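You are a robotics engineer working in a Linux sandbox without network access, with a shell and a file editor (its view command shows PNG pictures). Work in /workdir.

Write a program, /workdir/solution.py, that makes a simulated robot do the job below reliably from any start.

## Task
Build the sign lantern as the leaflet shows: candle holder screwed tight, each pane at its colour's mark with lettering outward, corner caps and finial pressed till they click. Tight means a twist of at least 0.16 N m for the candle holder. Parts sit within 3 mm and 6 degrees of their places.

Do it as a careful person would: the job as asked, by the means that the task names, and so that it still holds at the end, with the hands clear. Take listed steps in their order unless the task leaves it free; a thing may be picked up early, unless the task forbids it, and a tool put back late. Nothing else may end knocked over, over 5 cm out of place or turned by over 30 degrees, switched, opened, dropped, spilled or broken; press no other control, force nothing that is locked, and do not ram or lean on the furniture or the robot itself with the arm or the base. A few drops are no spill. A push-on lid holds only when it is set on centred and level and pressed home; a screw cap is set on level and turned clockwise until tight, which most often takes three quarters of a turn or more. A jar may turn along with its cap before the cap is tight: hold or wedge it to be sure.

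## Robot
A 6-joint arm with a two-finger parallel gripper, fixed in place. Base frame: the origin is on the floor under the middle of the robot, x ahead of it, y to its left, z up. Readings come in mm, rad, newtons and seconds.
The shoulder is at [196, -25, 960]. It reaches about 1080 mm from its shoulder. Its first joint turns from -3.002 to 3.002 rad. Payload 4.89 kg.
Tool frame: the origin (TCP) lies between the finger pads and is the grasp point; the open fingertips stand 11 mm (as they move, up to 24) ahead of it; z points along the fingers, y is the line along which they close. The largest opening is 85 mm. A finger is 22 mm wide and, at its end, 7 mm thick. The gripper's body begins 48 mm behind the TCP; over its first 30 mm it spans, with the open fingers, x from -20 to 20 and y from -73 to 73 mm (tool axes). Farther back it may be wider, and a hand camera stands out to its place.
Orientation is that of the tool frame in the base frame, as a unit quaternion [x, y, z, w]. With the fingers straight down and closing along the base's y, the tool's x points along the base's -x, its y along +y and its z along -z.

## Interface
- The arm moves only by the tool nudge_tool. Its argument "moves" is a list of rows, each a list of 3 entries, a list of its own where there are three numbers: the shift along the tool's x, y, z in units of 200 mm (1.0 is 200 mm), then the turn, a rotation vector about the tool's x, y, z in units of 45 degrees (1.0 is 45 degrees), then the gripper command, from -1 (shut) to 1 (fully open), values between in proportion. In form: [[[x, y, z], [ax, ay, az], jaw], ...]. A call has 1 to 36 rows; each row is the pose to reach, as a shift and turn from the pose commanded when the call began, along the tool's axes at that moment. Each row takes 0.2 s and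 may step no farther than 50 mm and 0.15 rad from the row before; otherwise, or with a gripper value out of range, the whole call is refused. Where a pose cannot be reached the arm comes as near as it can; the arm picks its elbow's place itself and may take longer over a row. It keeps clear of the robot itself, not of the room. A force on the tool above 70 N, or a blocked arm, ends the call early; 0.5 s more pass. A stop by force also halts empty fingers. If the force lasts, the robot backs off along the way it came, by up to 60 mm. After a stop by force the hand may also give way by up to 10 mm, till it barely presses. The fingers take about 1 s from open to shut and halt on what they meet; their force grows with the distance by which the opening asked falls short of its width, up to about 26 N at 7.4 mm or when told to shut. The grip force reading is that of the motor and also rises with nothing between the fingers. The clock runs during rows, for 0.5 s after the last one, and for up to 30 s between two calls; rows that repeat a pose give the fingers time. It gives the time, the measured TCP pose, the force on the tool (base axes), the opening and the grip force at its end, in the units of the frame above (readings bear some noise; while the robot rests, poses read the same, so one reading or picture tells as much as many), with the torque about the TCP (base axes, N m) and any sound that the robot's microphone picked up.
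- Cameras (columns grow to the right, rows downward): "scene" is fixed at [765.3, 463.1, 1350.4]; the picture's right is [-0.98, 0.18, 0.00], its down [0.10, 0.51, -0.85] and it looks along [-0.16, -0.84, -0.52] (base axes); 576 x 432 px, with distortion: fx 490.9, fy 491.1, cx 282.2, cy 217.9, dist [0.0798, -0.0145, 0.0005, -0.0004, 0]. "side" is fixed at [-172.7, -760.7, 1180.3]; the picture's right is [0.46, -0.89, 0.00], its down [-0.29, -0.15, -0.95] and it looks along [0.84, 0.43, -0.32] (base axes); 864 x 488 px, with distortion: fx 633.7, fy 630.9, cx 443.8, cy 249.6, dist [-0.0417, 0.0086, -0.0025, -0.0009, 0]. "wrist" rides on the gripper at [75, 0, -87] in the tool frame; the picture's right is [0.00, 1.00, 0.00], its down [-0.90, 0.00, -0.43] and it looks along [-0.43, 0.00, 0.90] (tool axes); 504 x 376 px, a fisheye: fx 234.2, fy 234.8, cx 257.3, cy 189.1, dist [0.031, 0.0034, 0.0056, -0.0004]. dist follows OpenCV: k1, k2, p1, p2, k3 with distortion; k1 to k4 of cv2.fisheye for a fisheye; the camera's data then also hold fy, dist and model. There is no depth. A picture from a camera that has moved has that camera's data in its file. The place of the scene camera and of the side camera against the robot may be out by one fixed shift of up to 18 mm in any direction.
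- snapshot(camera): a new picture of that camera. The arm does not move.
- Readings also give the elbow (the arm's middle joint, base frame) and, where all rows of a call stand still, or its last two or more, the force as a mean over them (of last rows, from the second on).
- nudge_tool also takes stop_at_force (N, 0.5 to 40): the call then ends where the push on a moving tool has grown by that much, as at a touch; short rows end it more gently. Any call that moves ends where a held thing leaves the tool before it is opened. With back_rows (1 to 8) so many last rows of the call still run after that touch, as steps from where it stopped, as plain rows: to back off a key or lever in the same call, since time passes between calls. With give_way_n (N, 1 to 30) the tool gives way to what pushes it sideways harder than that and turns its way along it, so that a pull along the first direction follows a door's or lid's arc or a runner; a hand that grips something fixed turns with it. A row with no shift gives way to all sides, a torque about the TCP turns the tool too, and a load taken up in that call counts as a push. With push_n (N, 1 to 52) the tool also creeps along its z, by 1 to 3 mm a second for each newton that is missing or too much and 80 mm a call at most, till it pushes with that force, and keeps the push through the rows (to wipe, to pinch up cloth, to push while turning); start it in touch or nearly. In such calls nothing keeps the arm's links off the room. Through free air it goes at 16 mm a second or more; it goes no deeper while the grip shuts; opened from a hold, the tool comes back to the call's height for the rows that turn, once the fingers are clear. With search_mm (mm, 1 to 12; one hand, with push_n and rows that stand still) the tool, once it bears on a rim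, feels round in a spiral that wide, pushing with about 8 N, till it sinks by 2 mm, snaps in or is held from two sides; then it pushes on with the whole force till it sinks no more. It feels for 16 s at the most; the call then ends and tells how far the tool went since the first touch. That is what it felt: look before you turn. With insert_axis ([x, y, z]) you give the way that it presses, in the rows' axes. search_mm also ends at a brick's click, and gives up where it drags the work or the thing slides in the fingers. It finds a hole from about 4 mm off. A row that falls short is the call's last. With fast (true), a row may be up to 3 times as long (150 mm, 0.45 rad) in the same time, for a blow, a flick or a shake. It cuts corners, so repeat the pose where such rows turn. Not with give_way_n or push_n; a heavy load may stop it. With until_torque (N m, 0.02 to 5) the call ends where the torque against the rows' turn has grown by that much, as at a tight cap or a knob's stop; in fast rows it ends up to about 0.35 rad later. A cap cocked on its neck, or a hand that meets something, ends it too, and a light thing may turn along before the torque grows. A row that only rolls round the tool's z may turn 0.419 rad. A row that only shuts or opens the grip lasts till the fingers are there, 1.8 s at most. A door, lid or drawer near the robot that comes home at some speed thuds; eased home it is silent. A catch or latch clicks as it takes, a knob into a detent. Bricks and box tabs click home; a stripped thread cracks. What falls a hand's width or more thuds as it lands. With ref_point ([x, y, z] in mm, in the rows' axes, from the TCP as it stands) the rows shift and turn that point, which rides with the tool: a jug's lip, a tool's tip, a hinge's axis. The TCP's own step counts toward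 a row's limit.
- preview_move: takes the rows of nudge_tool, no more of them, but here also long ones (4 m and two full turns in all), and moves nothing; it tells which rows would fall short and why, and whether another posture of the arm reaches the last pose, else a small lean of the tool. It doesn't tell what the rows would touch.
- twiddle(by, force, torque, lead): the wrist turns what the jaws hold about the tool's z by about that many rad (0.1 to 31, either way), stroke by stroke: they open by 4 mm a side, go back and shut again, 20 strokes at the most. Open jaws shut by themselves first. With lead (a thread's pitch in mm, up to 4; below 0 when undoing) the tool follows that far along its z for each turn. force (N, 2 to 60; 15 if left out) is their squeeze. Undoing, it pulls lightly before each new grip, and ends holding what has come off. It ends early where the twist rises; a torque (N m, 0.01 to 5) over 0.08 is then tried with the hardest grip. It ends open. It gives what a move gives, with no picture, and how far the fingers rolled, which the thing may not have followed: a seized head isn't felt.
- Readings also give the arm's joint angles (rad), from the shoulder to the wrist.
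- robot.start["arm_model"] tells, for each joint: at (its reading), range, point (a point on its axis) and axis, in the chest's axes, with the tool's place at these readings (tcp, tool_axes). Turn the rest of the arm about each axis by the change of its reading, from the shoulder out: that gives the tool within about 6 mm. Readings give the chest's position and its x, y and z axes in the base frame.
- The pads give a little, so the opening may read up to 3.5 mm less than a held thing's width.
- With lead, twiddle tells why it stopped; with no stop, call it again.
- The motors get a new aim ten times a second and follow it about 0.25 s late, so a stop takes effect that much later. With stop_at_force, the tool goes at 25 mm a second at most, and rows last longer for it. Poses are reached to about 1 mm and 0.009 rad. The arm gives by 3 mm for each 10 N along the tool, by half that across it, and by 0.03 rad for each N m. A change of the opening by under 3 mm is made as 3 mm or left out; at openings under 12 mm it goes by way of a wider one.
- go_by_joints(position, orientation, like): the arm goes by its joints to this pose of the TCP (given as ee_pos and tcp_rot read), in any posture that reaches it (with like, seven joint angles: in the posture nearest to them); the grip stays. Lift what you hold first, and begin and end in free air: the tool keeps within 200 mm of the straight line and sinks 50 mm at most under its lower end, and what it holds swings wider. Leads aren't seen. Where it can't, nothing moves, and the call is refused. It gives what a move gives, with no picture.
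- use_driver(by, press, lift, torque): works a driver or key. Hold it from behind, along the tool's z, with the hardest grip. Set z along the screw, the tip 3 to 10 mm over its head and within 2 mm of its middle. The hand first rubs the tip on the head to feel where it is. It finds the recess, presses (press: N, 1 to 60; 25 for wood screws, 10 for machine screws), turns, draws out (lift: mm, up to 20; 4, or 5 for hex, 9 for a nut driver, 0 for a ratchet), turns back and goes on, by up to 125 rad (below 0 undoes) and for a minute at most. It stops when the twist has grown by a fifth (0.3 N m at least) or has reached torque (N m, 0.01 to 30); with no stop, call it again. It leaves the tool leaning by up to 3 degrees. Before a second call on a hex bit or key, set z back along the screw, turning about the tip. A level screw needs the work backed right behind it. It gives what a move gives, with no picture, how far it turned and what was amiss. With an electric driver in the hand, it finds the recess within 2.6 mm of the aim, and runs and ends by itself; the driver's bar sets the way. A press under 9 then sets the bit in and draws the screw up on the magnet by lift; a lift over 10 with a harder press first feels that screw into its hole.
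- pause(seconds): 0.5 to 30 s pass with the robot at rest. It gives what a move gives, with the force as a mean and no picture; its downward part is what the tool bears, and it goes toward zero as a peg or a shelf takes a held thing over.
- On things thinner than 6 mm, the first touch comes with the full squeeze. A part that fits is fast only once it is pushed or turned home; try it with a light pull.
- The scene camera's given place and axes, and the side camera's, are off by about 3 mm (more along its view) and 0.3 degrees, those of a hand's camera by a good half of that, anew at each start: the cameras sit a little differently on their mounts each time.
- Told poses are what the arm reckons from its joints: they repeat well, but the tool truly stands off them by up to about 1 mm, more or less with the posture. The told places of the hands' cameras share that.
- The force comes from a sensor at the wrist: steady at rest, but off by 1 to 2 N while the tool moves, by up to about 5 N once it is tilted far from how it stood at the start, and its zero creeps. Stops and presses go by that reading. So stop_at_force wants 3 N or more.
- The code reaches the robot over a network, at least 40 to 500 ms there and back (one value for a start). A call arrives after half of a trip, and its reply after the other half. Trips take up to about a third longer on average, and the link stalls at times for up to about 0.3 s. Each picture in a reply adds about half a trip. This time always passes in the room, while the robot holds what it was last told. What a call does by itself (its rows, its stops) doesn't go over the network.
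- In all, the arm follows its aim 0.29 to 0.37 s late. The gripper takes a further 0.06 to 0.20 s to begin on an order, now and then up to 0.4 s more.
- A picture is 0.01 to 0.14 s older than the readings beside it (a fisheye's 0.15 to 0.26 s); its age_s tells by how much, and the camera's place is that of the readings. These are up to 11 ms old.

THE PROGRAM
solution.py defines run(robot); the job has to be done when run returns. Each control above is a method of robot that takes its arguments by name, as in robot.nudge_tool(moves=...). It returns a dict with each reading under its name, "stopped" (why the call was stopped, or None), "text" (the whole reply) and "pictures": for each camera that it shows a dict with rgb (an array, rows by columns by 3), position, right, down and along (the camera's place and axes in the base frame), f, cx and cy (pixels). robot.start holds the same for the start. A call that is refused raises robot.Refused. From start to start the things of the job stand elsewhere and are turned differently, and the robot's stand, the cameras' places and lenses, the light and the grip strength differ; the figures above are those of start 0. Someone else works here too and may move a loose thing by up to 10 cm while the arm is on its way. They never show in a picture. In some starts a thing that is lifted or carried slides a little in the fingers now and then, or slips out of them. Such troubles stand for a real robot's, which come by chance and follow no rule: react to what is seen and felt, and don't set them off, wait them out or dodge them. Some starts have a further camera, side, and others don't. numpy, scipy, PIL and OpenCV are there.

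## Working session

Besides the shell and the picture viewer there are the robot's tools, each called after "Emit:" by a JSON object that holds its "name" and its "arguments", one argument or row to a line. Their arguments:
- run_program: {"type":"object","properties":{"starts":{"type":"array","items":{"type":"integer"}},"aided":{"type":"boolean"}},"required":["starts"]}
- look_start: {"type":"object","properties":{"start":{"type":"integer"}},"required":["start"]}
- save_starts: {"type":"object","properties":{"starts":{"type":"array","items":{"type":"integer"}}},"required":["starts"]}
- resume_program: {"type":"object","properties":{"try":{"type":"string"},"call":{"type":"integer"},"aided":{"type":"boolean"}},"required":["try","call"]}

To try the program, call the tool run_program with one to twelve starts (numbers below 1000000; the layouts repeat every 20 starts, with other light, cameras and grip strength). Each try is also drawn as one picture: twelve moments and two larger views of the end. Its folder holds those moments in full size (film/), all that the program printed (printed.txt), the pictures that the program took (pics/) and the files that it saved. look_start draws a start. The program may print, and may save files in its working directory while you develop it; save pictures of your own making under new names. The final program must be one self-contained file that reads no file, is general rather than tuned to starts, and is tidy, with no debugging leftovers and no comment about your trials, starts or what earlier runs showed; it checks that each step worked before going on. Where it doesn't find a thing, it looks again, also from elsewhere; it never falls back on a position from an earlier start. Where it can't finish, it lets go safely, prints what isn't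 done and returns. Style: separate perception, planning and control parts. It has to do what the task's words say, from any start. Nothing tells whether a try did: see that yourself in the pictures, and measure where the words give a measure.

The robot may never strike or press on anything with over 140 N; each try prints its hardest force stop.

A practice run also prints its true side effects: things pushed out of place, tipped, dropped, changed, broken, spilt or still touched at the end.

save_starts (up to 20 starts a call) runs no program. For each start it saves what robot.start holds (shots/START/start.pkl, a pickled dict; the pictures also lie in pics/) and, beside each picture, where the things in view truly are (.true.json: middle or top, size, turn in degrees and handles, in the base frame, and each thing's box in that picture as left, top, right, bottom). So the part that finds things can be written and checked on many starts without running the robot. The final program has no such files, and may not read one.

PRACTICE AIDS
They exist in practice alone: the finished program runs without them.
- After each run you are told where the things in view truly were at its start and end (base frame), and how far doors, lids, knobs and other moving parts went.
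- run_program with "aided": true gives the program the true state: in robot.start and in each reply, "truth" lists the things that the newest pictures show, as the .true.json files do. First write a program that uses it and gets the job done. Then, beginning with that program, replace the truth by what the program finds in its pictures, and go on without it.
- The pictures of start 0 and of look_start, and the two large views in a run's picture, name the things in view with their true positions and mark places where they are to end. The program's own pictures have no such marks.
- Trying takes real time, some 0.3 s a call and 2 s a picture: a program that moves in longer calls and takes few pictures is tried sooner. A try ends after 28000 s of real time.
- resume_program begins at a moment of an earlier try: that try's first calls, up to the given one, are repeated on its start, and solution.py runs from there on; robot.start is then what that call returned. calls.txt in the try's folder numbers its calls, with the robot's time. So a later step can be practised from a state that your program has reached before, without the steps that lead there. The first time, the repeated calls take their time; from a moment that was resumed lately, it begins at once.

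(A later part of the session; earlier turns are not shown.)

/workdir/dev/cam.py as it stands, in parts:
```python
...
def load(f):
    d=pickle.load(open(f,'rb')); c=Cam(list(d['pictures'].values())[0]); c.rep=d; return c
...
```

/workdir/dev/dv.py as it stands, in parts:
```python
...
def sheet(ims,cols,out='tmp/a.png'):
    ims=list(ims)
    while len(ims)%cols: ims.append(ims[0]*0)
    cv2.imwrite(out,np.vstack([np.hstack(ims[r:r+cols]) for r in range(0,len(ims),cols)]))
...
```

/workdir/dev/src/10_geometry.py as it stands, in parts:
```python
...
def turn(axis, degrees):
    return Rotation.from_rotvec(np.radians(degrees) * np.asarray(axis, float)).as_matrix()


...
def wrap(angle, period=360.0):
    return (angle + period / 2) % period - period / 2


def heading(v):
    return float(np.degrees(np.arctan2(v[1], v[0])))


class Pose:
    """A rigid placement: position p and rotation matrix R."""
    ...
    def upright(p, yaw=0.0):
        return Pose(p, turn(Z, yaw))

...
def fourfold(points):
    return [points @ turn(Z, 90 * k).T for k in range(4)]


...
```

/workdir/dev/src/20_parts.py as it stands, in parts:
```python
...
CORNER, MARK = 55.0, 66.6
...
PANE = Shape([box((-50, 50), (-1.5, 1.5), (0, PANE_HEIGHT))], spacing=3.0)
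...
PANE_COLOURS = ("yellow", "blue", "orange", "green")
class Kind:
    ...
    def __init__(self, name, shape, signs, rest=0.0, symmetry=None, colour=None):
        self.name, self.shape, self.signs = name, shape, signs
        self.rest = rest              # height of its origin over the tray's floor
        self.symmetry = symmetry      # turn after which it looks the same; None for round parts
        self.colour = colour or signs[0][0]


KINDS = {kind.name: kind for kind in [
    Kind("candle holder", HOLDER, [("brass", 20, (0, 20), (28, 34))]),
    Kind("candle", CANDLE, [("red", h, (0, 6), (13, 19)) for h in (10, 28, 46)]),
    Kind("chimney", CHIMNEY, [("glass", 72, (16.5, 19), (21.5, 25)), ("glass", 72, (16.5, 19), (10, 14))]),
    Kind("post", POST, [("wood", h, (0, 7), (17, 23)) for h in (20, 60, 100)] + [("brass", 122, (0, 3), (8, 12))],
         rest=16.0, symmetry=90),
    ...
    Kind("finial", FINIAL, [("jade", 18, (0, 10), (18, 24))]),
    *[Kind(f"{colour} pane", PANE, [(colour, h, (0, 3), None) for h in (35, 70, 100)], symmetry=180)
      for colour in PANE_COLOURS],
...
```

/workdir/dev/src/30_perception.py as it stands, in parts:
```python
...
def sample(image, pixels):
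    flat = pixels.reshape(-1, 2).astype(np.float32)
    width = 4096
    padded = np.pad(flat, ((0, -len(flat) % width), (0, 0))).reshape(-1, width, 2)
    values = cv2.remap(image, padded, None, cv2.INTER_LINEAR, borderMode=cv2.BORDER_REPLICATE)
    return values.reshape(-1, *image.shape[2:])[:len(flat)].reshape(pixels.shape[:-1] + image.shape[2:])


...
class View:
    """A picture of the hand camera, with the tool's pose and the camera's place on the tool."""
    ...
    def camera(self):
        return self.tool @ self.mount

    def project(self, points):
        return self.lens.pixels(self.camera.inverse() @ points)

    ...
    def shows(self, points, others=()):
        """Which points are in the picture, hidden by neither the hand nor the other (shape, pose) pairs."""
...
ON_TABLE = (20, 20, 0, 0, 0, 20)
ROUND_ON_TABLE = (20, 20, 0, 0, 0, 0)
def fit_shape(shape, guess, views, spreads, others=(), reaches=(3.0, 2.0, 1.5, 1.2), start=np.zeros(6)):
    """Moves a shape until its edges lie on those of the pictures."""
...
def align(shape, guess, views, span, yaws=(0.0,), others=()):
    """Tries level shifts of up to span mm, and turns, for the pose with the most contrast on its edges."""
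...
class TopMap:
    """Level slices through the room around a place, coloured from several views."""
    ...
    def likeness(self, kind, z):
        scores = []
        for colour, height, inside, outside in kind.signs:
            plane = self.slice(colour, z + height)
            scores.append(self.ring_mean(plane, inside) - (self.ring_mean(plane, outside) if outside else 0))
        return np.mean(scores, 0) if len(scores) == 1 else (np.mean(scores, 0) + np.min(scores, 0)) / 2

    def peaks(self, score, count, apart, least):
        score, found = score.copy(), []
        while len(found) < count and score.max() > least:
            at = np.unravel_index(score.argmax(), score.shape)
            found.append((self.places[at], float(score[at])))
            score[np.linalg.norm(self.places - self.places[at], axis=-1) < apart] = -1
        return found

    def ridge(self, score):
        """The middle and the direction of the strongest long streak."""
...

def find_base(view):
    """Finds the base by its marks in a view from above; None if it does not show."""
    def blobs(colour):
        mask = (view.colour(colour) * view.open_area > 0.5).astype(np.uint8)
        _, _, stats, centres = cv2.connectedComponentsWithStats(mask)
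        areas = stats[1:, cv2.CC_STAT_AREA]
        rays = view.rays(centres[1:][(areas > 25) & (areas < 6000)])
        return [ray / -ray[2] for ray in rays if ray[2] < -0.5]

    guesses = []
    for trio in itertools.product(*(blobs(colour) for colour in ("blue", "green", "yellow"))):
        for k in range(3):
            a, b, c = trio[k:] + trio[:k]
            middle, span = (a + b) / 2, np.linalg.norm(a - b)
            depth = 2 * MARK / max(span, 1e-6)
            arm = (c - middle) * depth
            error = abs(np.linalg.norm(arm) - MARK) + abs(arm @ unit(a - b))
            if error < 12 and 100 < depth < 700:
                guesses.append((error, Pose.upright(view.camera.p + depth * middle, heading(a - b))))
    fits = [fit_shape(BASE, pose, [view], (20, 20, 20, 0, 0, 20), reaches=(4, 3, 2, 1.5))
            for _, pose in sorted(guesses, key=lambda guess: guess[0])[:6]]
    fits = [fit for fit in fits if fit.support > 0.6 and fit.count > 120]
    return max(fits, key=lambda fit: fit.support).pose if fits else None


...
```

View /workdir/start0/pics/000_scene.png

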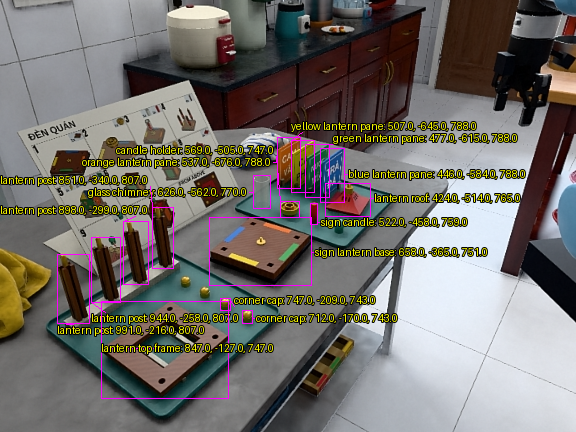

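```bash
cd /workdir && cat > dev/sv.py <<'E'
import sys; sys.path.insert(0,'dev')
from dv import *
import json,time
def load_survey(n,run='008'):
    d=pickle.load(open(f'runs/{run}_start{n}/survey.pkl','rb'))
    mount=Pose(*d['mount'])
    def mk(e):
        v=View(dict(rgb=e['img'],f=1,cx=0,cy=0),Pose(*e['tool']),mount,e['opening']); v.lens.__dict__.update(e['lens']); return v
    out={k:[mk(e) for e in d[k]] for k in d if k in('over','cal','over2','tray0','tray1','tray2')}
    out['base']=Pose(*d['base']); out['trays']=d['trays']
    out['truth']=json.load(open(f'shots/{n%20}/pics/000_scene.true.json'))
    return out
STARTS=[21,42,63,90,112,133]
if __name__=='__main__':
    s=load_survey(21); print(json.dumps(s['truth'])[:3000])
    sheet([v.image[...,::-1].astype(np.uint8) for v in s['tray0']+s['tray1']+s['over']+s['over2']+s['cal'][-1:]],3)
E
python dev/sv.py
```

```text
{"time_s": 0.0, "things": [{"name": "sign lantern base", "centre": [542.0, -452.0, 751.0], "size": [156.0, 156.0, 41.0], "yaw": -138.0, "tilt": 0, "foot_top_z": [730.0, 771.0], "box": [227, 234, 349, 297]}, {"name": "sign candle", "centre": [383.0, -544.0, 759.0], "size": [16.0, 16.0, 50.0], "yaw": -134.0, "tilt": 0, "foot_top_z": [734.0, 784.0], "box": [302, 285, 315, 326]}, {"name": "glass chimney", "centre": [490.0, -646.0, 770.0], "size": [38.0, 38.0, 72.0], "yaw": -134.0, "tilt": 0, "foot_top_z": [734.0, 806.0], "box": [385, 250, 414, 289]}, {"name": "lantern post", "centre": [850.0, -269.0, 807.0], "size": [18.0, 18.0, 145.0], "yaw": -137.0, "tilt": 0, "foot_top_z": [735.0, 880.0], "box": [249, 138, 260, 198]}, {"name": "lantern post", "centre": [805.0, -311.0, 807.0], "size": [18.0, 18.0, 145.0], "yaw": -137.0, "tilt": 0, "foot_top_z": [735.0, 880.0], "box": [260, 144, 271, 206]}, {"name":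 "lantern post", "centre": [759.0, -353.0, 807.0], "size": [18.0, 18.0, 145.0], "yaw": -137.0, "tilt": 0, "foot_top_z": [735.0, 880.0], "box": [270, 150, 282, 215]}, {"name": "lantern post", "centre": [714.0, -395.0, 807.0], "size": [18.0, 18.0, 145.0], "yaw": -137.0, "tilt": 0, "foot_top_z": [735.0, 880.0], "box": [282, 156, 294, 224]}, {"name": "green lantern pane", "centre": [341.0, -702.0, 788.0], "size": [100.0, 3.0, 108.0], "yaw": -134.0, "tilt": 1, "foot_top_z": [734.0, 842.0], "box": [400, 265, 461, 386]}, {"name": "orange lantern pane", "centre": [403.0, -761.0, 788.0], "size": [100.0, 3.0, 108.0], "yaw": -134.0, "tilt": 1, "foot_top_z": [734.0, 842.0], "box": [455, 253, 522, 367]}, {"name": "blue lantern pane", "centre": [310.0, -672.0, 788.0], "size": [100.0, 3.0, 108.0], "yaw": -134.0, "tilt": 1, "foot_top_z": [734.0, 842.0], "box": [369, 271, 429, 396]}, {"name": "yellow lantern pane", "centre": [372.0, -732.0, 788.0], "size": [100.0, 3.0, 108.0], "yaw": -134.0, "tilt": 1, "foot_top_z": [734.0, 842.0], "box": [428, 259, 492, 377]}, {"name": "lantern top frame", "centre": [705.0, -183.0, 747.0], "size": [140.0, 140.0, 10.0], "yaw": -137.0, "tilt": 0, "foot_top_z": [742.0, 752.0], "box": [148, 198, 232, 231]}, {"name": "lantern roof", "centre": [251.0, -616.0, 765.0], "size": [86.0, 86.0, 63.0], "yaw": -134.0, "tilt": 0, "foot_top_z": [734.0, 797.0], "box": [281, 339, 389, 419]}, {"name": "candle holder", "centre": [432.0, -590.0, 747.0], "size": [45.0, 45.0, 26.0], "yaw": -134.0, "tilt": 0, "foot_top_z": [734.0, 760.0], "box": [335, 291, 368, 318]}, {"name": "corner cap", "centre": [571.0, -229.0, 743.0], "size": [17.0, 17.0, 19.0], "yaw": -137.0, "tilt": 0, "foot_top_z": [734.0, 753.0], "box": [171, 235, 181, 247]}, {"name": "corner cap", "centre": [606.0, -267.0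, 743.0], "size": [17.0, 17.0, 19.0], "yaw": -137.0, "tilt": 0, "foot_top_z": [734.0, 753.0], "box": [199, 231, 208, 242]}]}
```

View /workdir/tmp/a.png

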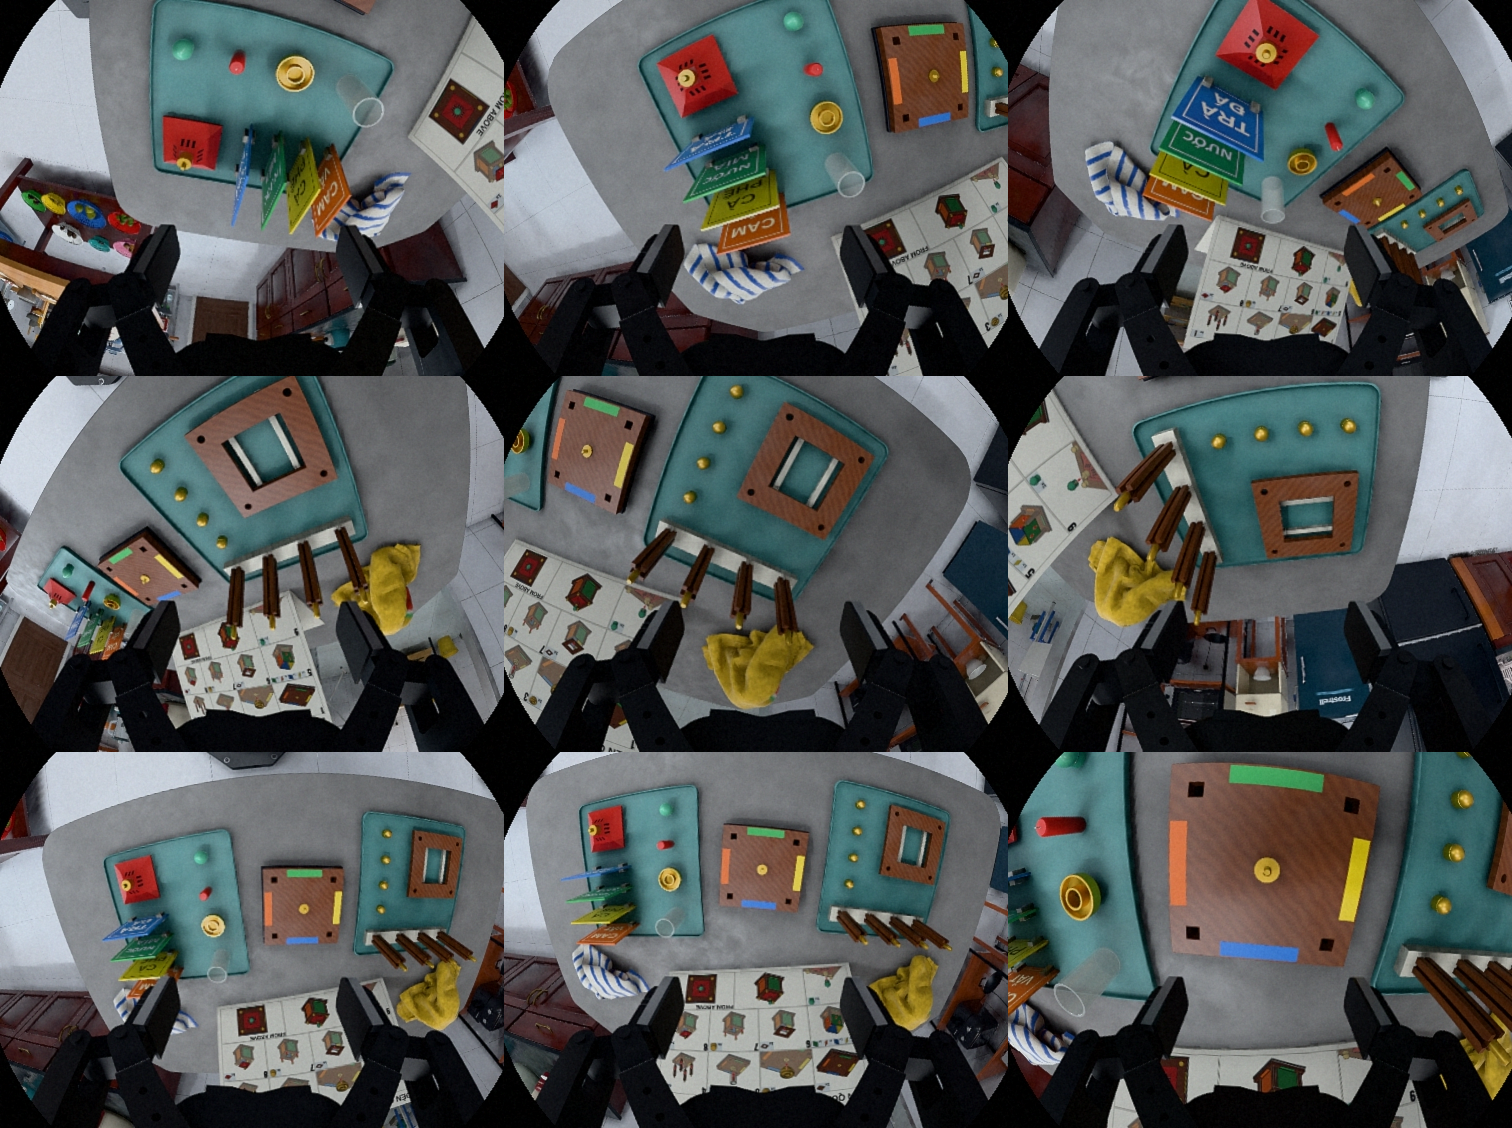

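```bash
cd /workdir && cat > dev/d1.py <<'E'
import sys; sys.path.insert(0,'dev')
from sv import *
NAMES={'candle holder':'candle holder','candle':'sign candle','chimney':'glass chimney','post':'lantern post','top frame':'lantern top frame','corner cap':'corner cap','roof':'lantern roof','finial':'finial',**{f'{c} pane':f'{c} lantern pane' for c in PANE_COLOURS}}
def truth(s,name): return [t for t in s['truth']['things'] if t['name']==NAMES[name]]
if __name__=='__main__':
  for n in STARTS:
    s=load_survey(n); floor=s['base'].p[2]-24
    print('START',n)
    tops=[TopMap(s[f'tray{k}'],t,220,2.0) for k,t in enumerate(s['trays'])]
    for name,kind in KINDS.items():
        t0=time.time(); out=[]
        for top in tops:
            sc=top.likeness(kind,floor+kind.rest)
            if 'pane' in name:
                r=top.ridge(sc); out.append((r[1],r[0],r[2]))
            else: out+=[(p,v,0) for p,v in top.peaks(sc,6,25,0.02)]
        out.sort(key=lambda o:-o[1]); tr=truth(s,name)
        cnt=4 if name in('post','corner cap') else 1
        txt=' '.join(f'{v:.2f}({min([np.linalg.norm(p-np.array(t["centre"][:2])) for t in tr]+[999]):.0f})' for p,v,y in out[:cnt+2])
        print(f'  {name:14s} {txt}  {time.time()-t0:.2f}s', (out[0][2],tr[0]['yaw']%180) if 'pane' in name else '')
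E
python dev/d1.py
```

```text
START 21
  candle holder  0.98(1) 0.62(534) 0.51(526)  0.12s 
  candle         0.86(0) 0.33(137) 0.32(182)  0.10s 
  chimney        0.63(1) 0.28(176) 0.23(93)  0.12s 
  post           0.58(2) 0.57(3) 0.53(4) 0.44(7) 0.27(268) 0.21(136)  0.13s 
  top frame      0.97(3) 0.47(22) 0.39(23)  0.08s 
  corner cap     0.99(1) 0.99(1) 0.99(105) 0.99(52) 0.85(214) 0.83(183)  0.04s 
  roof           0.96(0) 0.53(25) 0.42(26)  0.05s 
  finial         0.98(999) 0.31(999) 0.29(999)  0.05s 
  yellow pane    0.78(668) 0.54(4)  0.31s (81, 46.0)
  blue pane      0.65(1) 0.13(895)  0.33s (45, 46.0)
  orange pane    0.40(9) 0.08(717)  0.33s (48, 46.0)
  green pane     0.35(5) 0.18(372)  0.32s (45, 46.0)
START 42
  candle holder  0.83(2) 0.64(539) 0.55(200)  0.10s 
  candle         0.86(2) 0.32(157) 0.26(116)  0.11s 
  chimney        0.48(2) 0.23(175) 0.21(98)  0.13s 
  post           0.61(2) 0.58(4) 0.55(1) 0.38(11) 0.22(118) 0.18(15)  0.14s 
  top frame      0.99(1) 0.42(24) 0.42(24)  0.08s 
  corner cap     0.99(2) 0.99(2) 0.99(52) 0.99(105) 0.81(166) 0.76(189)  0.04s 
  roof           0.96(7) 0.60(19) 0.42(24)  0.05s 
  finial         0.97(999) 0.40(999) 0.38(999)  0.06s 
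  yellow pane    0.64(674) 0.58(2)  0.32s (96, 47.0)
  blue pane      0.70(2) 0.14(860)  0.33s (45, 47.0)
  orange pane    0.74(308) 0.36(591)  0.32s (45, 47.0)
  green pane     0.47(3) 0.04(293)  0.32s (45, 47.0)
START 63
  candle holder  0.91(1) 0.65(527) 0.52(226)  0.09s 
  candle         0.85(3) 0.40(145) 0.37(193)  0.11s 
  chimney        0.37(1) 0.23(99) 0.20(112)  0.13s 
  post           0.66(2) 0.65(3) 0.60(2) 0.45(10) 0.31(255) 0.24(195)  0.14s 
  top frame      0.98(0) 0.44(25) 0.40(25)  0.08s 
  corner cap     0.99(52) 0.99(104) 0.99(0) 0.99(1) 0.88(176) 0.77(203)  0.04s 
  roof           0.96(2) 0.51(23) 0.44(25)  0.05s 
  finial         0.98(999) 0.40(999) 0.34(999)  0.05s 
  yellow pane    0.79(662) 0.52(6)  0.31s (90, 45.0)
  blue pane      0.66(3) 0.12(872)  0.31s (45, 45.0)
  orange pane    0.66(296) 0.22(652)  0.30s (69, 45.0)
  green pane     0.32(4) 0.10(366)  0.30s (45, 45.0)
START 90
  candle holder  0.86(3) 0.73(190) 0.47(541)  0.09s 
  candle         0.85(2) 0.34(144) 0.34(165)  0.10s 
  chimney        0.61(2) 0.34(246) 0.25(94)  0.13s 
  post           0.58(1) 0.57(2) 0.57(2) 0.46(9) 0.24(278) 0.23(140)  0.13s 
  top frame      0.99(2) 0.43(24) 0.38(24)  0.07s 
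  corner cap     0.99(2) 0.99(54) 0.99(105) 0.98(2) 0.83(181) 0.80(149)  0.04s 
  roof           0.96(2) 0.50(23) 0.46(24)  0.04s 
  finial         0.97(999) 0.44(999) 0.41(999)  0.05s 
  yellow pane    0.80(659) 0.52(5)  0.32s (54, 45.0)
  blue pane      0.73(4) 0.17(888)  0.33s (45, 45.0)
  orange pane    0.82(314) 0.43(607)  0.32s (27, 45.0)
  green pane     0.39(5) 0.05(326)  0.31s (42, 45.0)
START 112
  candle holder  0.97(2) 0.71(534) 0.47(251)  0.09s 
  candle         0.86(1) 0.34(121) 0.33(107)  0.11s 
  chimney        0.40(1) 0.21(96) 0.18(352)  0.12s 
  post           0.66(1) 0.63(1) 0.61(1) 0.38(8) 0.26(225) 0.26(123)  0.13s 
  top frame      0.99(1) 0.43(24) 0.39(25)  0.08s 
  corner cap     0.99(1) 0.99(2) 0.99(105) 0.99(54) 0.76(151) 0.75(360)  0.05s 
  roof           0.92(3) 0.54(22) 0.44(23)  0.05s 
  finial         0.98(999) 0.44(999) 0.41(999)  0.05s 
  yellow pane    0.57(5) 0.33(674)  0.30s (45, 43.0)
  blue pane      0.62(4) 0.13(884)  0.30s (42, 43.0)
  orange pane    0.72(299) 0.21(600)  0.29s (9, 43.0)
  green pane     0.33(3) 0.09(373)  0.30s (45, 43.0)
START 133
  candle holder  0.98(1) 0.57(522) 0.54(192)  0.09s 
  candle         0.87(1) 0.32(137) 0.32(184)  0.10s 
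  chimney        0.58(1) 0.33(152) 0.21(128)  0.12s 
  post           0.60(0) 0.59(2) 0.57(1) 0.43(7) 0.28(298) 0.27(273)  0.13s 
  top frame      0.99(2) 0.41(24) 0.38(25)  0.07s 
  corner cap     0.99(1) 0.99(52) 0.99(1) 0.99(104) 0.73(110) 0.71(129)  0.04s 
  roof           0.96(1) 0.49(26) 0.42(24)  0.04s 
  finial         0.99(999) 0.37(999) 0.30(999)  0.05s 
  yellow pane    0.68(653) 0.58(5)  0.29s (87, 45.0)
  blue pane      0.62(1) 0.15(340)  0.30s (45, 45.0)
  orange pane    0.88(295) 0.25(596)  0.29s (138, 45.0)
  green pane     0.51(3) 0.10(408)  0.27s (45, 45.0)
```

```bash
cd /workdir && python - <<'E'
import re
p='dev/src/30_perception.py'; s=open(p).read()
a=s.index('    def peaks(self'); b=s.index('def find_base(view)')
s=s[:a]+'''    def streaks(self, score):
        """The mean of a score along the best line of a pane's length through each place, and that line's heading."""
        n, means = int(48 / self.cell), []
        headings = np.arange(0, 180, 4)
        for yaw in headings:
            kernel = np.zeros((2 * n + 1, 2 * n + 1), np.float32)
            end = np.round(n * turn(Z, yaw)[:2, 0]).astype(int)
            cv2.line(kernel, tuple(map(int, n - end)), tuple(map(int, n + end)), 1.0)
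            means.append(cv2.filter2D(score, -1, kernel / kernel.sum()))
        return np.max(means, 0), headings[np.argmax(means, 0)]

    def candidates(self, kind, z, count):
        """The likeliest places of upright parts of a kind, as (likeness, pose)."""
        score = self.likeness(kind, z)
        score, yaws = self.streaks(score) if kind.shape is PANE else (score, np.zeros(score.shape))
        found = []
        while len(found) < count and score.max() > kind.least:
            at = np.unravel_index(score.argmax(), score.shape)
            found.append((float(score[at]), Pose.upright([*self.places[at], z], yaws[at])))
            score[np.linalg.norm(self.places - self.places[at], axis=-1) < 25] = -1
        return found


def refit(kind, guess, views, span=3.0, any_yaw=False, others=()):
    """The pose of an upright part that stands within span mm of the guess."""
    yaws = np.arange(0, kind.symmetry, 5.0) if any_yaw and kind.symmetry == 90 else (0.0,)
    guess = align(kind.shape, guess, views, span, yaws, others)
    return fit_shape(kind.shape, guess, views, ON_TABLE if kind.symmetry else ROUND_ON_TABLE, others)


def find_parts(kind, top, z, count):
    """Upright parts of a kind at the height z, the clearest first, as (merit, pose)."""
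    found = []
    for likeness, guess in top.candidates(kind, z, count + 2):
        fit = refit(kind, guess, top.views, span=8.0, any_yaw=True)
        found.append((likeness * fit.support, fit.pose, likeness, fit.support))
    return sorted(found, key=lambda item: -item[0])


'''+s[b:]
open(p,'w').write(s)
p='dev/src/20_parts.py'; s=open(p).read()
s=s.replace("self.colour = colour or signs[0][0]","self.colour = colour or signs[0][0]\n        self.least = 0.2")
s=s.replace("for h in (35, 70, 100)], symmetry=180)","for h in (70, 88, 103)], symmetry=180)")
open(p,'w').write(s)
E
cat > dev/d2.py <<'E'
import sys; sys.path.insert(0,'dev')
from d1 import *
for n in STARTS:
    s=load_survey(n); floor=s['base'].p[2]-24
    print('START',n)
    tops=[TopMap(s[f'tray{k}'],t,220,2.0) for k,t in enumerate(s['trays'])]
    for name,kind in KINDS.items():
        t0=time.time(); out=[]
        cnt=4 if name in('post','corner cap') else 1
        for top in tops: out+=find_parts(kind,top,floor+kind.rest,cnt)
        out.sort(key=lambda o:-o[0]); tr=truth(s,name)
        def e(p):
            if not tr: return '?'
            t=min(tr,key=lambda t:np.linalg.norm(p.p[:2]-t['centre'][:2]))
            return f'{np.linalg.norm(p.p[:2]-t["centre"][:2]):.1f}'+(f',{wrap(p.yaw-t["yaw"],kind.symmetry):.0f}' if kind.symmetry else '')
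        txt=' '.join(f'{l:.2f}*{su:.2f}({e(p)})' for v,p,l,su in out[:cnt+1])
        print(f'  {name:14s} {txt}  {time.time()-t0:.1f}s')
E
python dev/d2.py
```

```text
START 21
  candle holder  0.98*0.88(0.9) 0.62*0.49(532.7)  0.3s
  candle         0.86*0.84(0.6) 0.32*0.26(181.7)  0.2s
  chimney        0.63*0.83(0.5) 0.28*0.38(166.1)  0.2s
  post           0.58*0.82(0.2,-0) 0.53*0.85(0.3,-1) 0.57*0.76(0.4,-2) 0.44*0.79(0.6,0) 0.27*0.38(266.8,-1)  1.7s
  top frame      0.97*0.96(0.5,-0) 0.47*0.42(18.3,-0)  1.9s
  corner cap     0.99*0.87(0.2) 0.99*0.79(0.6) 0.99*0.79(104.3) 0.99*0.78(52.6) 0.83*0.61(181.0)  0.3s
  roof           0.96*0.89(0.4,0) 0.53*0.40(21.2,0)  1.1s
  finial         0.98*0.76(?) 0.31*0.45(?)  0.1s
  yellow pane    0.81*0.57(0.4,-1) 0.86*0.39(710.2,60)  0.5s
  blue pane      0.70*0.70(1.0,0) 0.60*0.42(34.7,0)  0.4s
  orange pane    0.64*0.61(0.6,0) 0.51*0.48(8.5,9)  0.4s
  green pane     0.51*0.65(1.3,0) 0.38*0.45(22.7,0)  0.4s
START 42
  candle holder  0.83*0.77(0.7) 0.64*0.40(533.3)  0.3s
  candle         0.86*0.83(1.1) 0.26*0.29(115.4)  0.2s
  chimney        0.48*0.73(1.1) 0.21*0.33(99.0)  0.2s
  post           0.61*0.82(0.9,-0) 0.58*0.83(1.1,-3) 0.55*0.78(1.2,-5) 0.38*0.74(2.1,-1) 0.22*0.25(117.9,-38)  1.7s
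  top frame      0.99*0.95(1.1,-0) 0.42*0.51(31.8,-0)  2.6s
  corner cap     0.99*0.88(1.2) 0.99*0.78(104.2) 0.99*0.71(0.7) 0.99*0.70(52.1) 0.76*0.57(184.2)  0.3s
  roof           0.96*0.93(1.1,-0) 0.60*0.30(6.7,12)  1.2s
  finial         0.97*0.71(?) 0.40*0.47(?)  0.2s
  yellow pane    0.91*0.66(1.2,-0) 0.70*0.40(20.4,7)  0.4s
  blue pane      0.70*0.61(2.0,-0) 0.55*0.42(21.4,-3)  0.5s
  orange pane    0.80*0.32(307.6,-17) 0.69*0.33(286.3,-22)  0.4s
  green pane     0.50*0.58(0.9,-1) 0.39*0.42(19.2,-3)  0.4s
START 63
  candle holder  0.91*0.57(0.5) 0.65*0.33(527.4)  0.3s
  candle         0.85*0.76(1.0) 0.37*0.23(191.7)  0.2s
  chimney        0.37*0.65(0.5) 0.23*0.32(99.3)  0.2s
  post           0.66*0.76(1.3,-2) 0.65*0.70(1.3,-6) 0.60*0.72(0.8,-7) 0.45*0.65(1.3,-3) 0.31*0.26(259.6,37)  1.6s
  top frame      0.98*0.84(0.7,-0) 0.40*0.50(32.1,-0)  2.5s
  corner cap     0.99*0.66(104.9) 0.99*0.65(1.2) 0.99*0.54(51.4) 0.99*0.47(0.5) 0.88*0.50(173.3)  0.3s
  roof           0.96*0.84(1.0,1) 0.51*0.30(13.2,6)  1.0s
  finial         0.98*0.63(?) 0.40*0.46(?)  0.1s
  yellow pane    0.86*0.54(3.3,-0) 0.90*0.29(666.5,-85)  0.5s
  blue pane      0.68*0.64(0.8,-0) 0.53*0.37(25.4,7)  0.3s
  orange pane    0.63*0.43(263.2,-87) 0.71*0.30(305.1,-33)  0.4s
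  green pane     0.42*0.61(0.9,-0) 0.31*0.46(18.1,-0)  0.4s
START 90
  candle holder  0.86*0.86(1.6) 0.73*0.33(194.8)  0.3s
  candle         0.85*0.89(1.2) 0.34*0.27(159.8)  0.2s
  chimney        0.61*0.86(1.5) 0.34*0.27(258.2)  0.2s
  post           0.58*0.89(1.2,-1) 0.57*0.85(0.5,-3) 0.57*0.83(1.9,-3) 0.46*0.85(2.5,-1) 0.24*0.35(280.2,3)  1.8s
  top frame      0.99*0.96(1.2,-1) 0.38*0.55(30.8,-1)  2.7s
  corner cap     0.98*0.86(1.1) 0.99*0.79(0.8) 0.99*0.78(52.8) 0.99*0.74(104.9) 0.78*0.67(208.1)  0.3s
  roof           0.96*0.90(0.9,-0) 0.50*0.42(27.8,-0)  1.2s
  finial         0.97*0.77(?) 0.41*0.49(?)  0.1s
  yellow pane    0.87*0.76(1.2,-0) 0.90*0.40(667.5,-45)  0.5s
  blue pane      0.73*0.70(0.8,-0) 0.55*0.51(23.7,-0)  0.4s
  orange pane    0.88*0.31(314.1,-15) 0.73*0.30(292.1,-58)  0.5s
  green pane     0.43*0.57(0.6,-2) 0.32*0.46(24.4,-0)  0.4s
START 112
  candle holder  0.97*0.54(0.8) 0.71*0.32(523.2)  0.3s
  candle         0.86*0.74(0.8) 0.33*0.24(103.8)  0.2s
  chimney        0.40*0.59(1.1) 0.21*0.31(97.2)  0.2s
  post           0.63*0.69(2.0,-6) 0.66*0.66(1.2,-4) 0.61*0.66(1.0,-6) 0.38*0.62(2.5,-1) 0.26*0.19(115.5,24)  1.9s
  top frame      0.99*0.83(0.8,0) 0.43*0.37(32.8,0)  2.4s
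  corner cap     0.99*0.60(105.7) 0.99*0.54(2.0) 0.99*0.50(1.6) 0.99*0.46(53.3) 0.75*0.36(373.0)  0.3s
  roof           0.92*0.90(1.1,0) 0.54*0.35(21.5,1)  1.3s
  finial         0.98*0.54(?) 0.41*0.41(?)  0.2s
  yellow pane    0.89*0.58(1.9,1) 0.67*0.39(28.5,2)  0.5s
  blue pane      0.63*0.58(0.4,1) 0.50*0.33(17.1,-4)  0.4s
  orange pane    0.70*0.33(283.8,-84) 0.80*0.26(324.2,2)  0.4s
  green pane     0.46*0.57(0.6,1) 0.38*0.34(18.2,-0)  0.4s
START 133
  candle holder  0.98*0.88(0.5) 0.54*0.33(195.2)  0.3s
  candle         0.87*0.83(0.4) 0.32*0.29(183.6)  0.2s
  chimney        0.58*0.86(1.3) 0.33*0.41(143.8)  0.3s
  post           0.60*0.83(1.2,-1) 0.57*0.84(0.8,-1) 0.59*0.79(1.0,-1) 0.43*0.87(0.3,-1) 0.28*0.43(307.7,38)  2.5s
  top frame      0.99*0.97(0.2,0) 0.41*0.43(31.9,0)  2.6s
  corner cap     0.99*0.90(0.7) 0.99*0.83(0.3) 0.99*0.82(52.4) 0.99*0.81(104.4) 0.69*0.58(151.1)  0.3s
  roof           0.96*0.90(1.0,0) 0.49*0.42(15.8,0)  1.1s
  finial         0.99*0.79(?) 0.37*0.54(?)  0.1s
  yellow pane    0.86*0.64(1.1,-0) 0.82*0.37(694.0,46)  0.5s
  blue pane      0.67*0.72(1.0,0) 0.56*0.40(35.8,1)  0.4s
  orange pane    0.84*0.35(300.8,-87) 0.82*0.29(293.0,-41)  0.5s
  green pane     0.62*0.66(1.0,0) 0.53*0.40(30.8,3)  0.4s
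```

```bash
cd /workdir && cat > dev/d3.py <<'E'
import sys; sys.path.insert(0,'dev')
from d1 import *
def hsv(c): return cv2.cvtColor(np.array(c,np.float32).reshape(1,-1,3),cv2.COLOR_RGB2HSV)[0]
def st(c):
    h=hsv(c); m=np.median(h,0); hh=wrap(h[:,0]-m[0]); 
    return f'h{m[0]:4.0f}[{np.percentile(hh,15):+3.0f},{np.percentile(hh,85):+3.0f}] s{m[1]:.2f}[{np.percentile(h[:,1],15):.2f}] v{m[2]:3.0f}[{np.percentile(h[:,2],15):3.0f}]'
ims=[]
for n in STARTS:
    s=load_survey(n); print('START',n)
    for k,c in enumerate(('blue','yellow','green','orange')):
        pts=s['base']@fourfold(np.array([[MARK,y,0.5] for y in range(-26,27,2)]))[k]
        v=s['cal'][-1]; m=sample(v.image,v.project(pts))
        t=truth(s,c+' pane')[0]; P=Pose.upright([*t['centre'][:2],734],t['yaw'])
        pts=P@np.array([[x,0,z] for x in range(-44,45,4) for z in (88,92,96,100,104)])
        out=[]
        for v in s['tray0']+s['tray1']:
            sh=v.shows(pts)
            if sh.mean()>.9 and np.linalg.norm(v.camera.p-P.p)<420: out.append(st(sample(v.image,v.project(pts))))
        print(f' {c:7s} mark',st(m),'| pane',' | '.join(out))
    t=truth(s,'top frame')[0]; P=Pose.upright([*t['centre'][:2],752],t['yaw'])
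    pts=P@np.vstack(fourfold(np.array([[x,y,0] for x in (45,55,65) for y in range(-40,41,5)])))
    print(' frame',[st(sample(v.image,v.project(pts))) for v in s['tray0']+s['tray1'] if np.linalg.norm(v.camera.p-P.p)<420])
    ims+=[v.image[...,::-1].astype(np.uint8) for v in (s['tray0'][1],s['tray1'][1])]
sheet(ims,4)
E
python dev/d3.py
```

```text
START 21
 blue    mark h 215[ -0, +1] s0.69[0.67] v210[205] | pane h 216[ -3, +1] s0.60[0.54] v184[173] | h 214[ -2, +1] s0.63[0.58] v173[147] | h 214[ -2, +3] s0.85[0.44] v121[113]
 yellow  mark h  53[ -1, +1] s0.87[0.74] v202[193] | pane h  58[ -2, +1] s0.88[0.62] v125[111] | h  59[ -2, +1] s0.93[0.28] v115[104] | h  58[ -1, +1] s0.96[0.83] v116[102]
 green   mark h 138[ -1, +1] s0.60[0.58] v161[154] | pane h 145[ -5,+10] s0.52[0.43] v112[ 96] | h 150[-11, +5] s0.57[0.38] v109[ 81] | h 156[-10, +2] s0.81[0.43] v 80[ 74]
 orange  mark h  19[ -0, +0] s0.66[0.66] v216[214] | pane h  25[ -2, +2] s0.83[0.67] v151[142] | h  25[ -4, +1] s0.83[0.68] v142[135] | h  26[ -1, +1] s0.88[0.75] v136[128]
 frame ['h  15[ -4, +2] s0.37[0.24] v125[114]', 'h  19[ -2, +2] s0.58[0.52] v 98[ 93]', 'h  21[ -1, +1] s0.65[0.61] v103[ 98]']
START 42
 blue    mark h 213[ -1, +1] s0.79[0.74] v218[193] | pane h 215[ -4, +2] s0.59[0.45] v213[185] | h 214[ -2, +2] s0.60[0.54] v228[199] | h 214[ -2, +4] s0.73[0.49] v174[144]
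 yellow  mark h  53[ -1, +1] s0.62[0.61] v254[253] | pane h  58[ -4, +1] s0.93[0.61] v155[141] | h  59[ -2, +1] s0.92[0.24] v153[135] | h  59[ -3, +2] s0.98[0.72] v151[127]
 green   mark h 134[ -1, +1] s0.52[0.51] v215[212] | pane h 145[ -9, +8] s0.52[0.42] v133[110] | h 147[-12, +7] s0.48[0.33] v136[113] | h 154[-13, +5] s0.74[0.42] v107[ 94]
 orange  mark h  19[ -1, +1] s0.65[0.63] v255[253] | pane h  25[ -3, +1] s0.85[0.65] v192[186] | h  25[ -6, +2] s0.81[0.51] v187[181] | h  26[ -4, +2] s0.86[0.63] v188[176]
 frame ['h  17[ -3, +2] s0.44[0.29] v144[128]', 'h  20[ -2, +1] s0.61[0.55] v121[115]', 'h  21[ -1, +1] s0.65[0.60] v125[120]']
START 63
 blue    mark h 215[ -0, +0] s0.70[0.68] v235[232] | pane h 217[ -1, +4] s0.58[0.50] v152[133] | h 215[ -1, +2] s0.61[0.56] v190[160] | h 214[ -3, +6] s0.73[0.54] v142[131]
 yellow  mark h  53[ -0, +1] s0.91[0.82] v212[198] | pane h  59[ -2, +1] s0.94[0.69] v118[108] | h  60[ -3, +1] s0.92[0.29] v127[117] | h  60[ -2, +2] s0.98[0.73] v129[113]
 green   mark h 138[ -1, +1] s0.61[0.60] v190[185] | pane h 148[ -9, +8] s0.55[0.48] v 99[ 84] | h 150[ -9, +6] s0.49[0.36] v113[ 97] | h 155[-14, +5] s0.71[0.45] v 95[ 86]
 orange  mark h  19[ -0, +0] s0.66[0.65] v251[249] | pane h  24[ -3, +2] s0.80[0.65] v150[142] | h  24[ -5, +2] s0.75[0.50] v165[158] | h  25[ -4, +2] s0.78[0.61] v162[151]
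 frame ['h  16[ -3, +2] s0.39[0.26] v126[112]', 'h  20[ -2, +1] s0.59[0.53] v124[117]', 'h  21[ -1, +1] s0.66[0.61] v 99[ 95]']
START 90
 blue    mark h 213[ -1, +1] s0.79[0.77] v222[183] | pane h 213[ -2, +3] s0.67[0.56] v160[141] | h 211[ -2, +1] s0.66[0.55] v189[162] | h 212[ -3, +2] s0.86[0.54] v132[121]
 yellow  mark h  52[ -1, +1] s0.78[0.72] v248[230] | pane h  60[ -2, +1] s0.96[0.90] v136[125] | h  60[ -2, +1] s0.94[0.44] v143[132] | h  61[ -2, +3] s0.97[0.94] v133[118]
 green   mark h 136[ -1, +1] s0.55[0.54] v197[195] | pane h 151[-11, +7] s0.62[0.48] v107[ 92] | h 152[-13, +5] s0.61[0.34] v132[ 99] | h 159[-12, +3] s0.87[0.46] v 92[ 84]
 orange  mark h  20[ -1, +1] s0.70[0.67] v254[252] | pane h  27[ -2, +1] s0.91[0.76] v171[167] | h  27[ -3, +1] s0.88[0.69] v179[173] | h  27[ -1, +1] s0.94[0.75] v170[160]
 frame ['h  17[ -3, +2] s0.41[0.27] v141[124]', 'h  20[ -2, +1] s0.63[0.55] v125[118]', 'h  21[ -1, +1] s0.67[0.62] v122[116]']
START 112
 blue    mark h 216[ -0, +1] s0.68[0.66] v213[208] | pane h 217[ -4, +3] s0.58[0.47] v157[141] | h 214[ -2, +1] s0.62[0.58] v169[153] | h 217[ -5, +7] s0.71[0.46] v132[124]
 yellow  mark h  50[ -0, +0] s0.89[0.84] v218[190] | pane h  55[ -3, +1] s0.92[0.77] v121[117] | h  56[ -4, +1] s0.93[0.47] v129[123] | h  56[ -2, +1] s0.99[0.86] v127[115]
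 green   mark h 136[ -0, +0] s0.61[0.60] v159[149] | pane h 146[ -7, +9] s0.51[0.44] v101[ 88] | h 151[-12, +4] s0.52[0.41] v108[ 92] | h 154[-10, +3] s0.62[0.45] v 90[ 80]
 orange  mark h  18[ -0, +0] s0.71[0.71] v237[236] | pane h  22[ -3, +2] s0.77[0.72] v159[150] | h  22[ -5, +2] s0.76[0.61] v169[159] | h  23[ -1, +3] s0.76[0.71] v162[153]
 frame ['h  13[ -4, +3] s0.42[0.29] v129[116]', 'h  18[ -2, +1] s0.63[0.57] v109[101]', 'h  19[ -1, +1] s0.69[0.65] v104[100]']
START 133
 blue    mark h 214[ -0, +0] s0.67[0.64] v218[215] | pane h 214[ -4, +1] s0.58[0.52] v193[170] | h 212[ -2, +1] s0.63[0.58] v180[162] | h 213[ -3, +2] s0.83[0.41] v136[123]
 yellow  mark h  52[ -1, +0] s0.90[0.78] v220[210] | pane h  59[ -3, +1] s0.90[0.76] v129[116] | h  59[ -1, +1] s0.93[0.54] v134[124] | h  58[ -1, +1] s0.98[0.93] v129[118]
 green   mark h 134[ -0, +0] s0.61[0.60] v167[155] | pane h 140[ -5,+11] s0.51[0.41] v120[ 99] | h 148[-12, +4] s0.61[0.37] v113[ 96] | h 153[ -8, +3] s0.80[0.49] v 94[ 84]
 orange  mark h  20[ -0, +0] s0.69[0.68] v238[236] | pane h  25[ -1, +1] s0.86[0.75] v170[161] | h  26[ -3, +1] s0.83[0.76] v170[162] | h  27[ -1, +1] s0.95[0.71] v153[147]
 frame ['h  18[ -2, +1] s0.38[0.26] v149[137]', 'h  21[ -2, +1] s0.63[0.54] v114[108]', 'h  22[ -1, +1] s0.70[0.66] v111[106]']
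```

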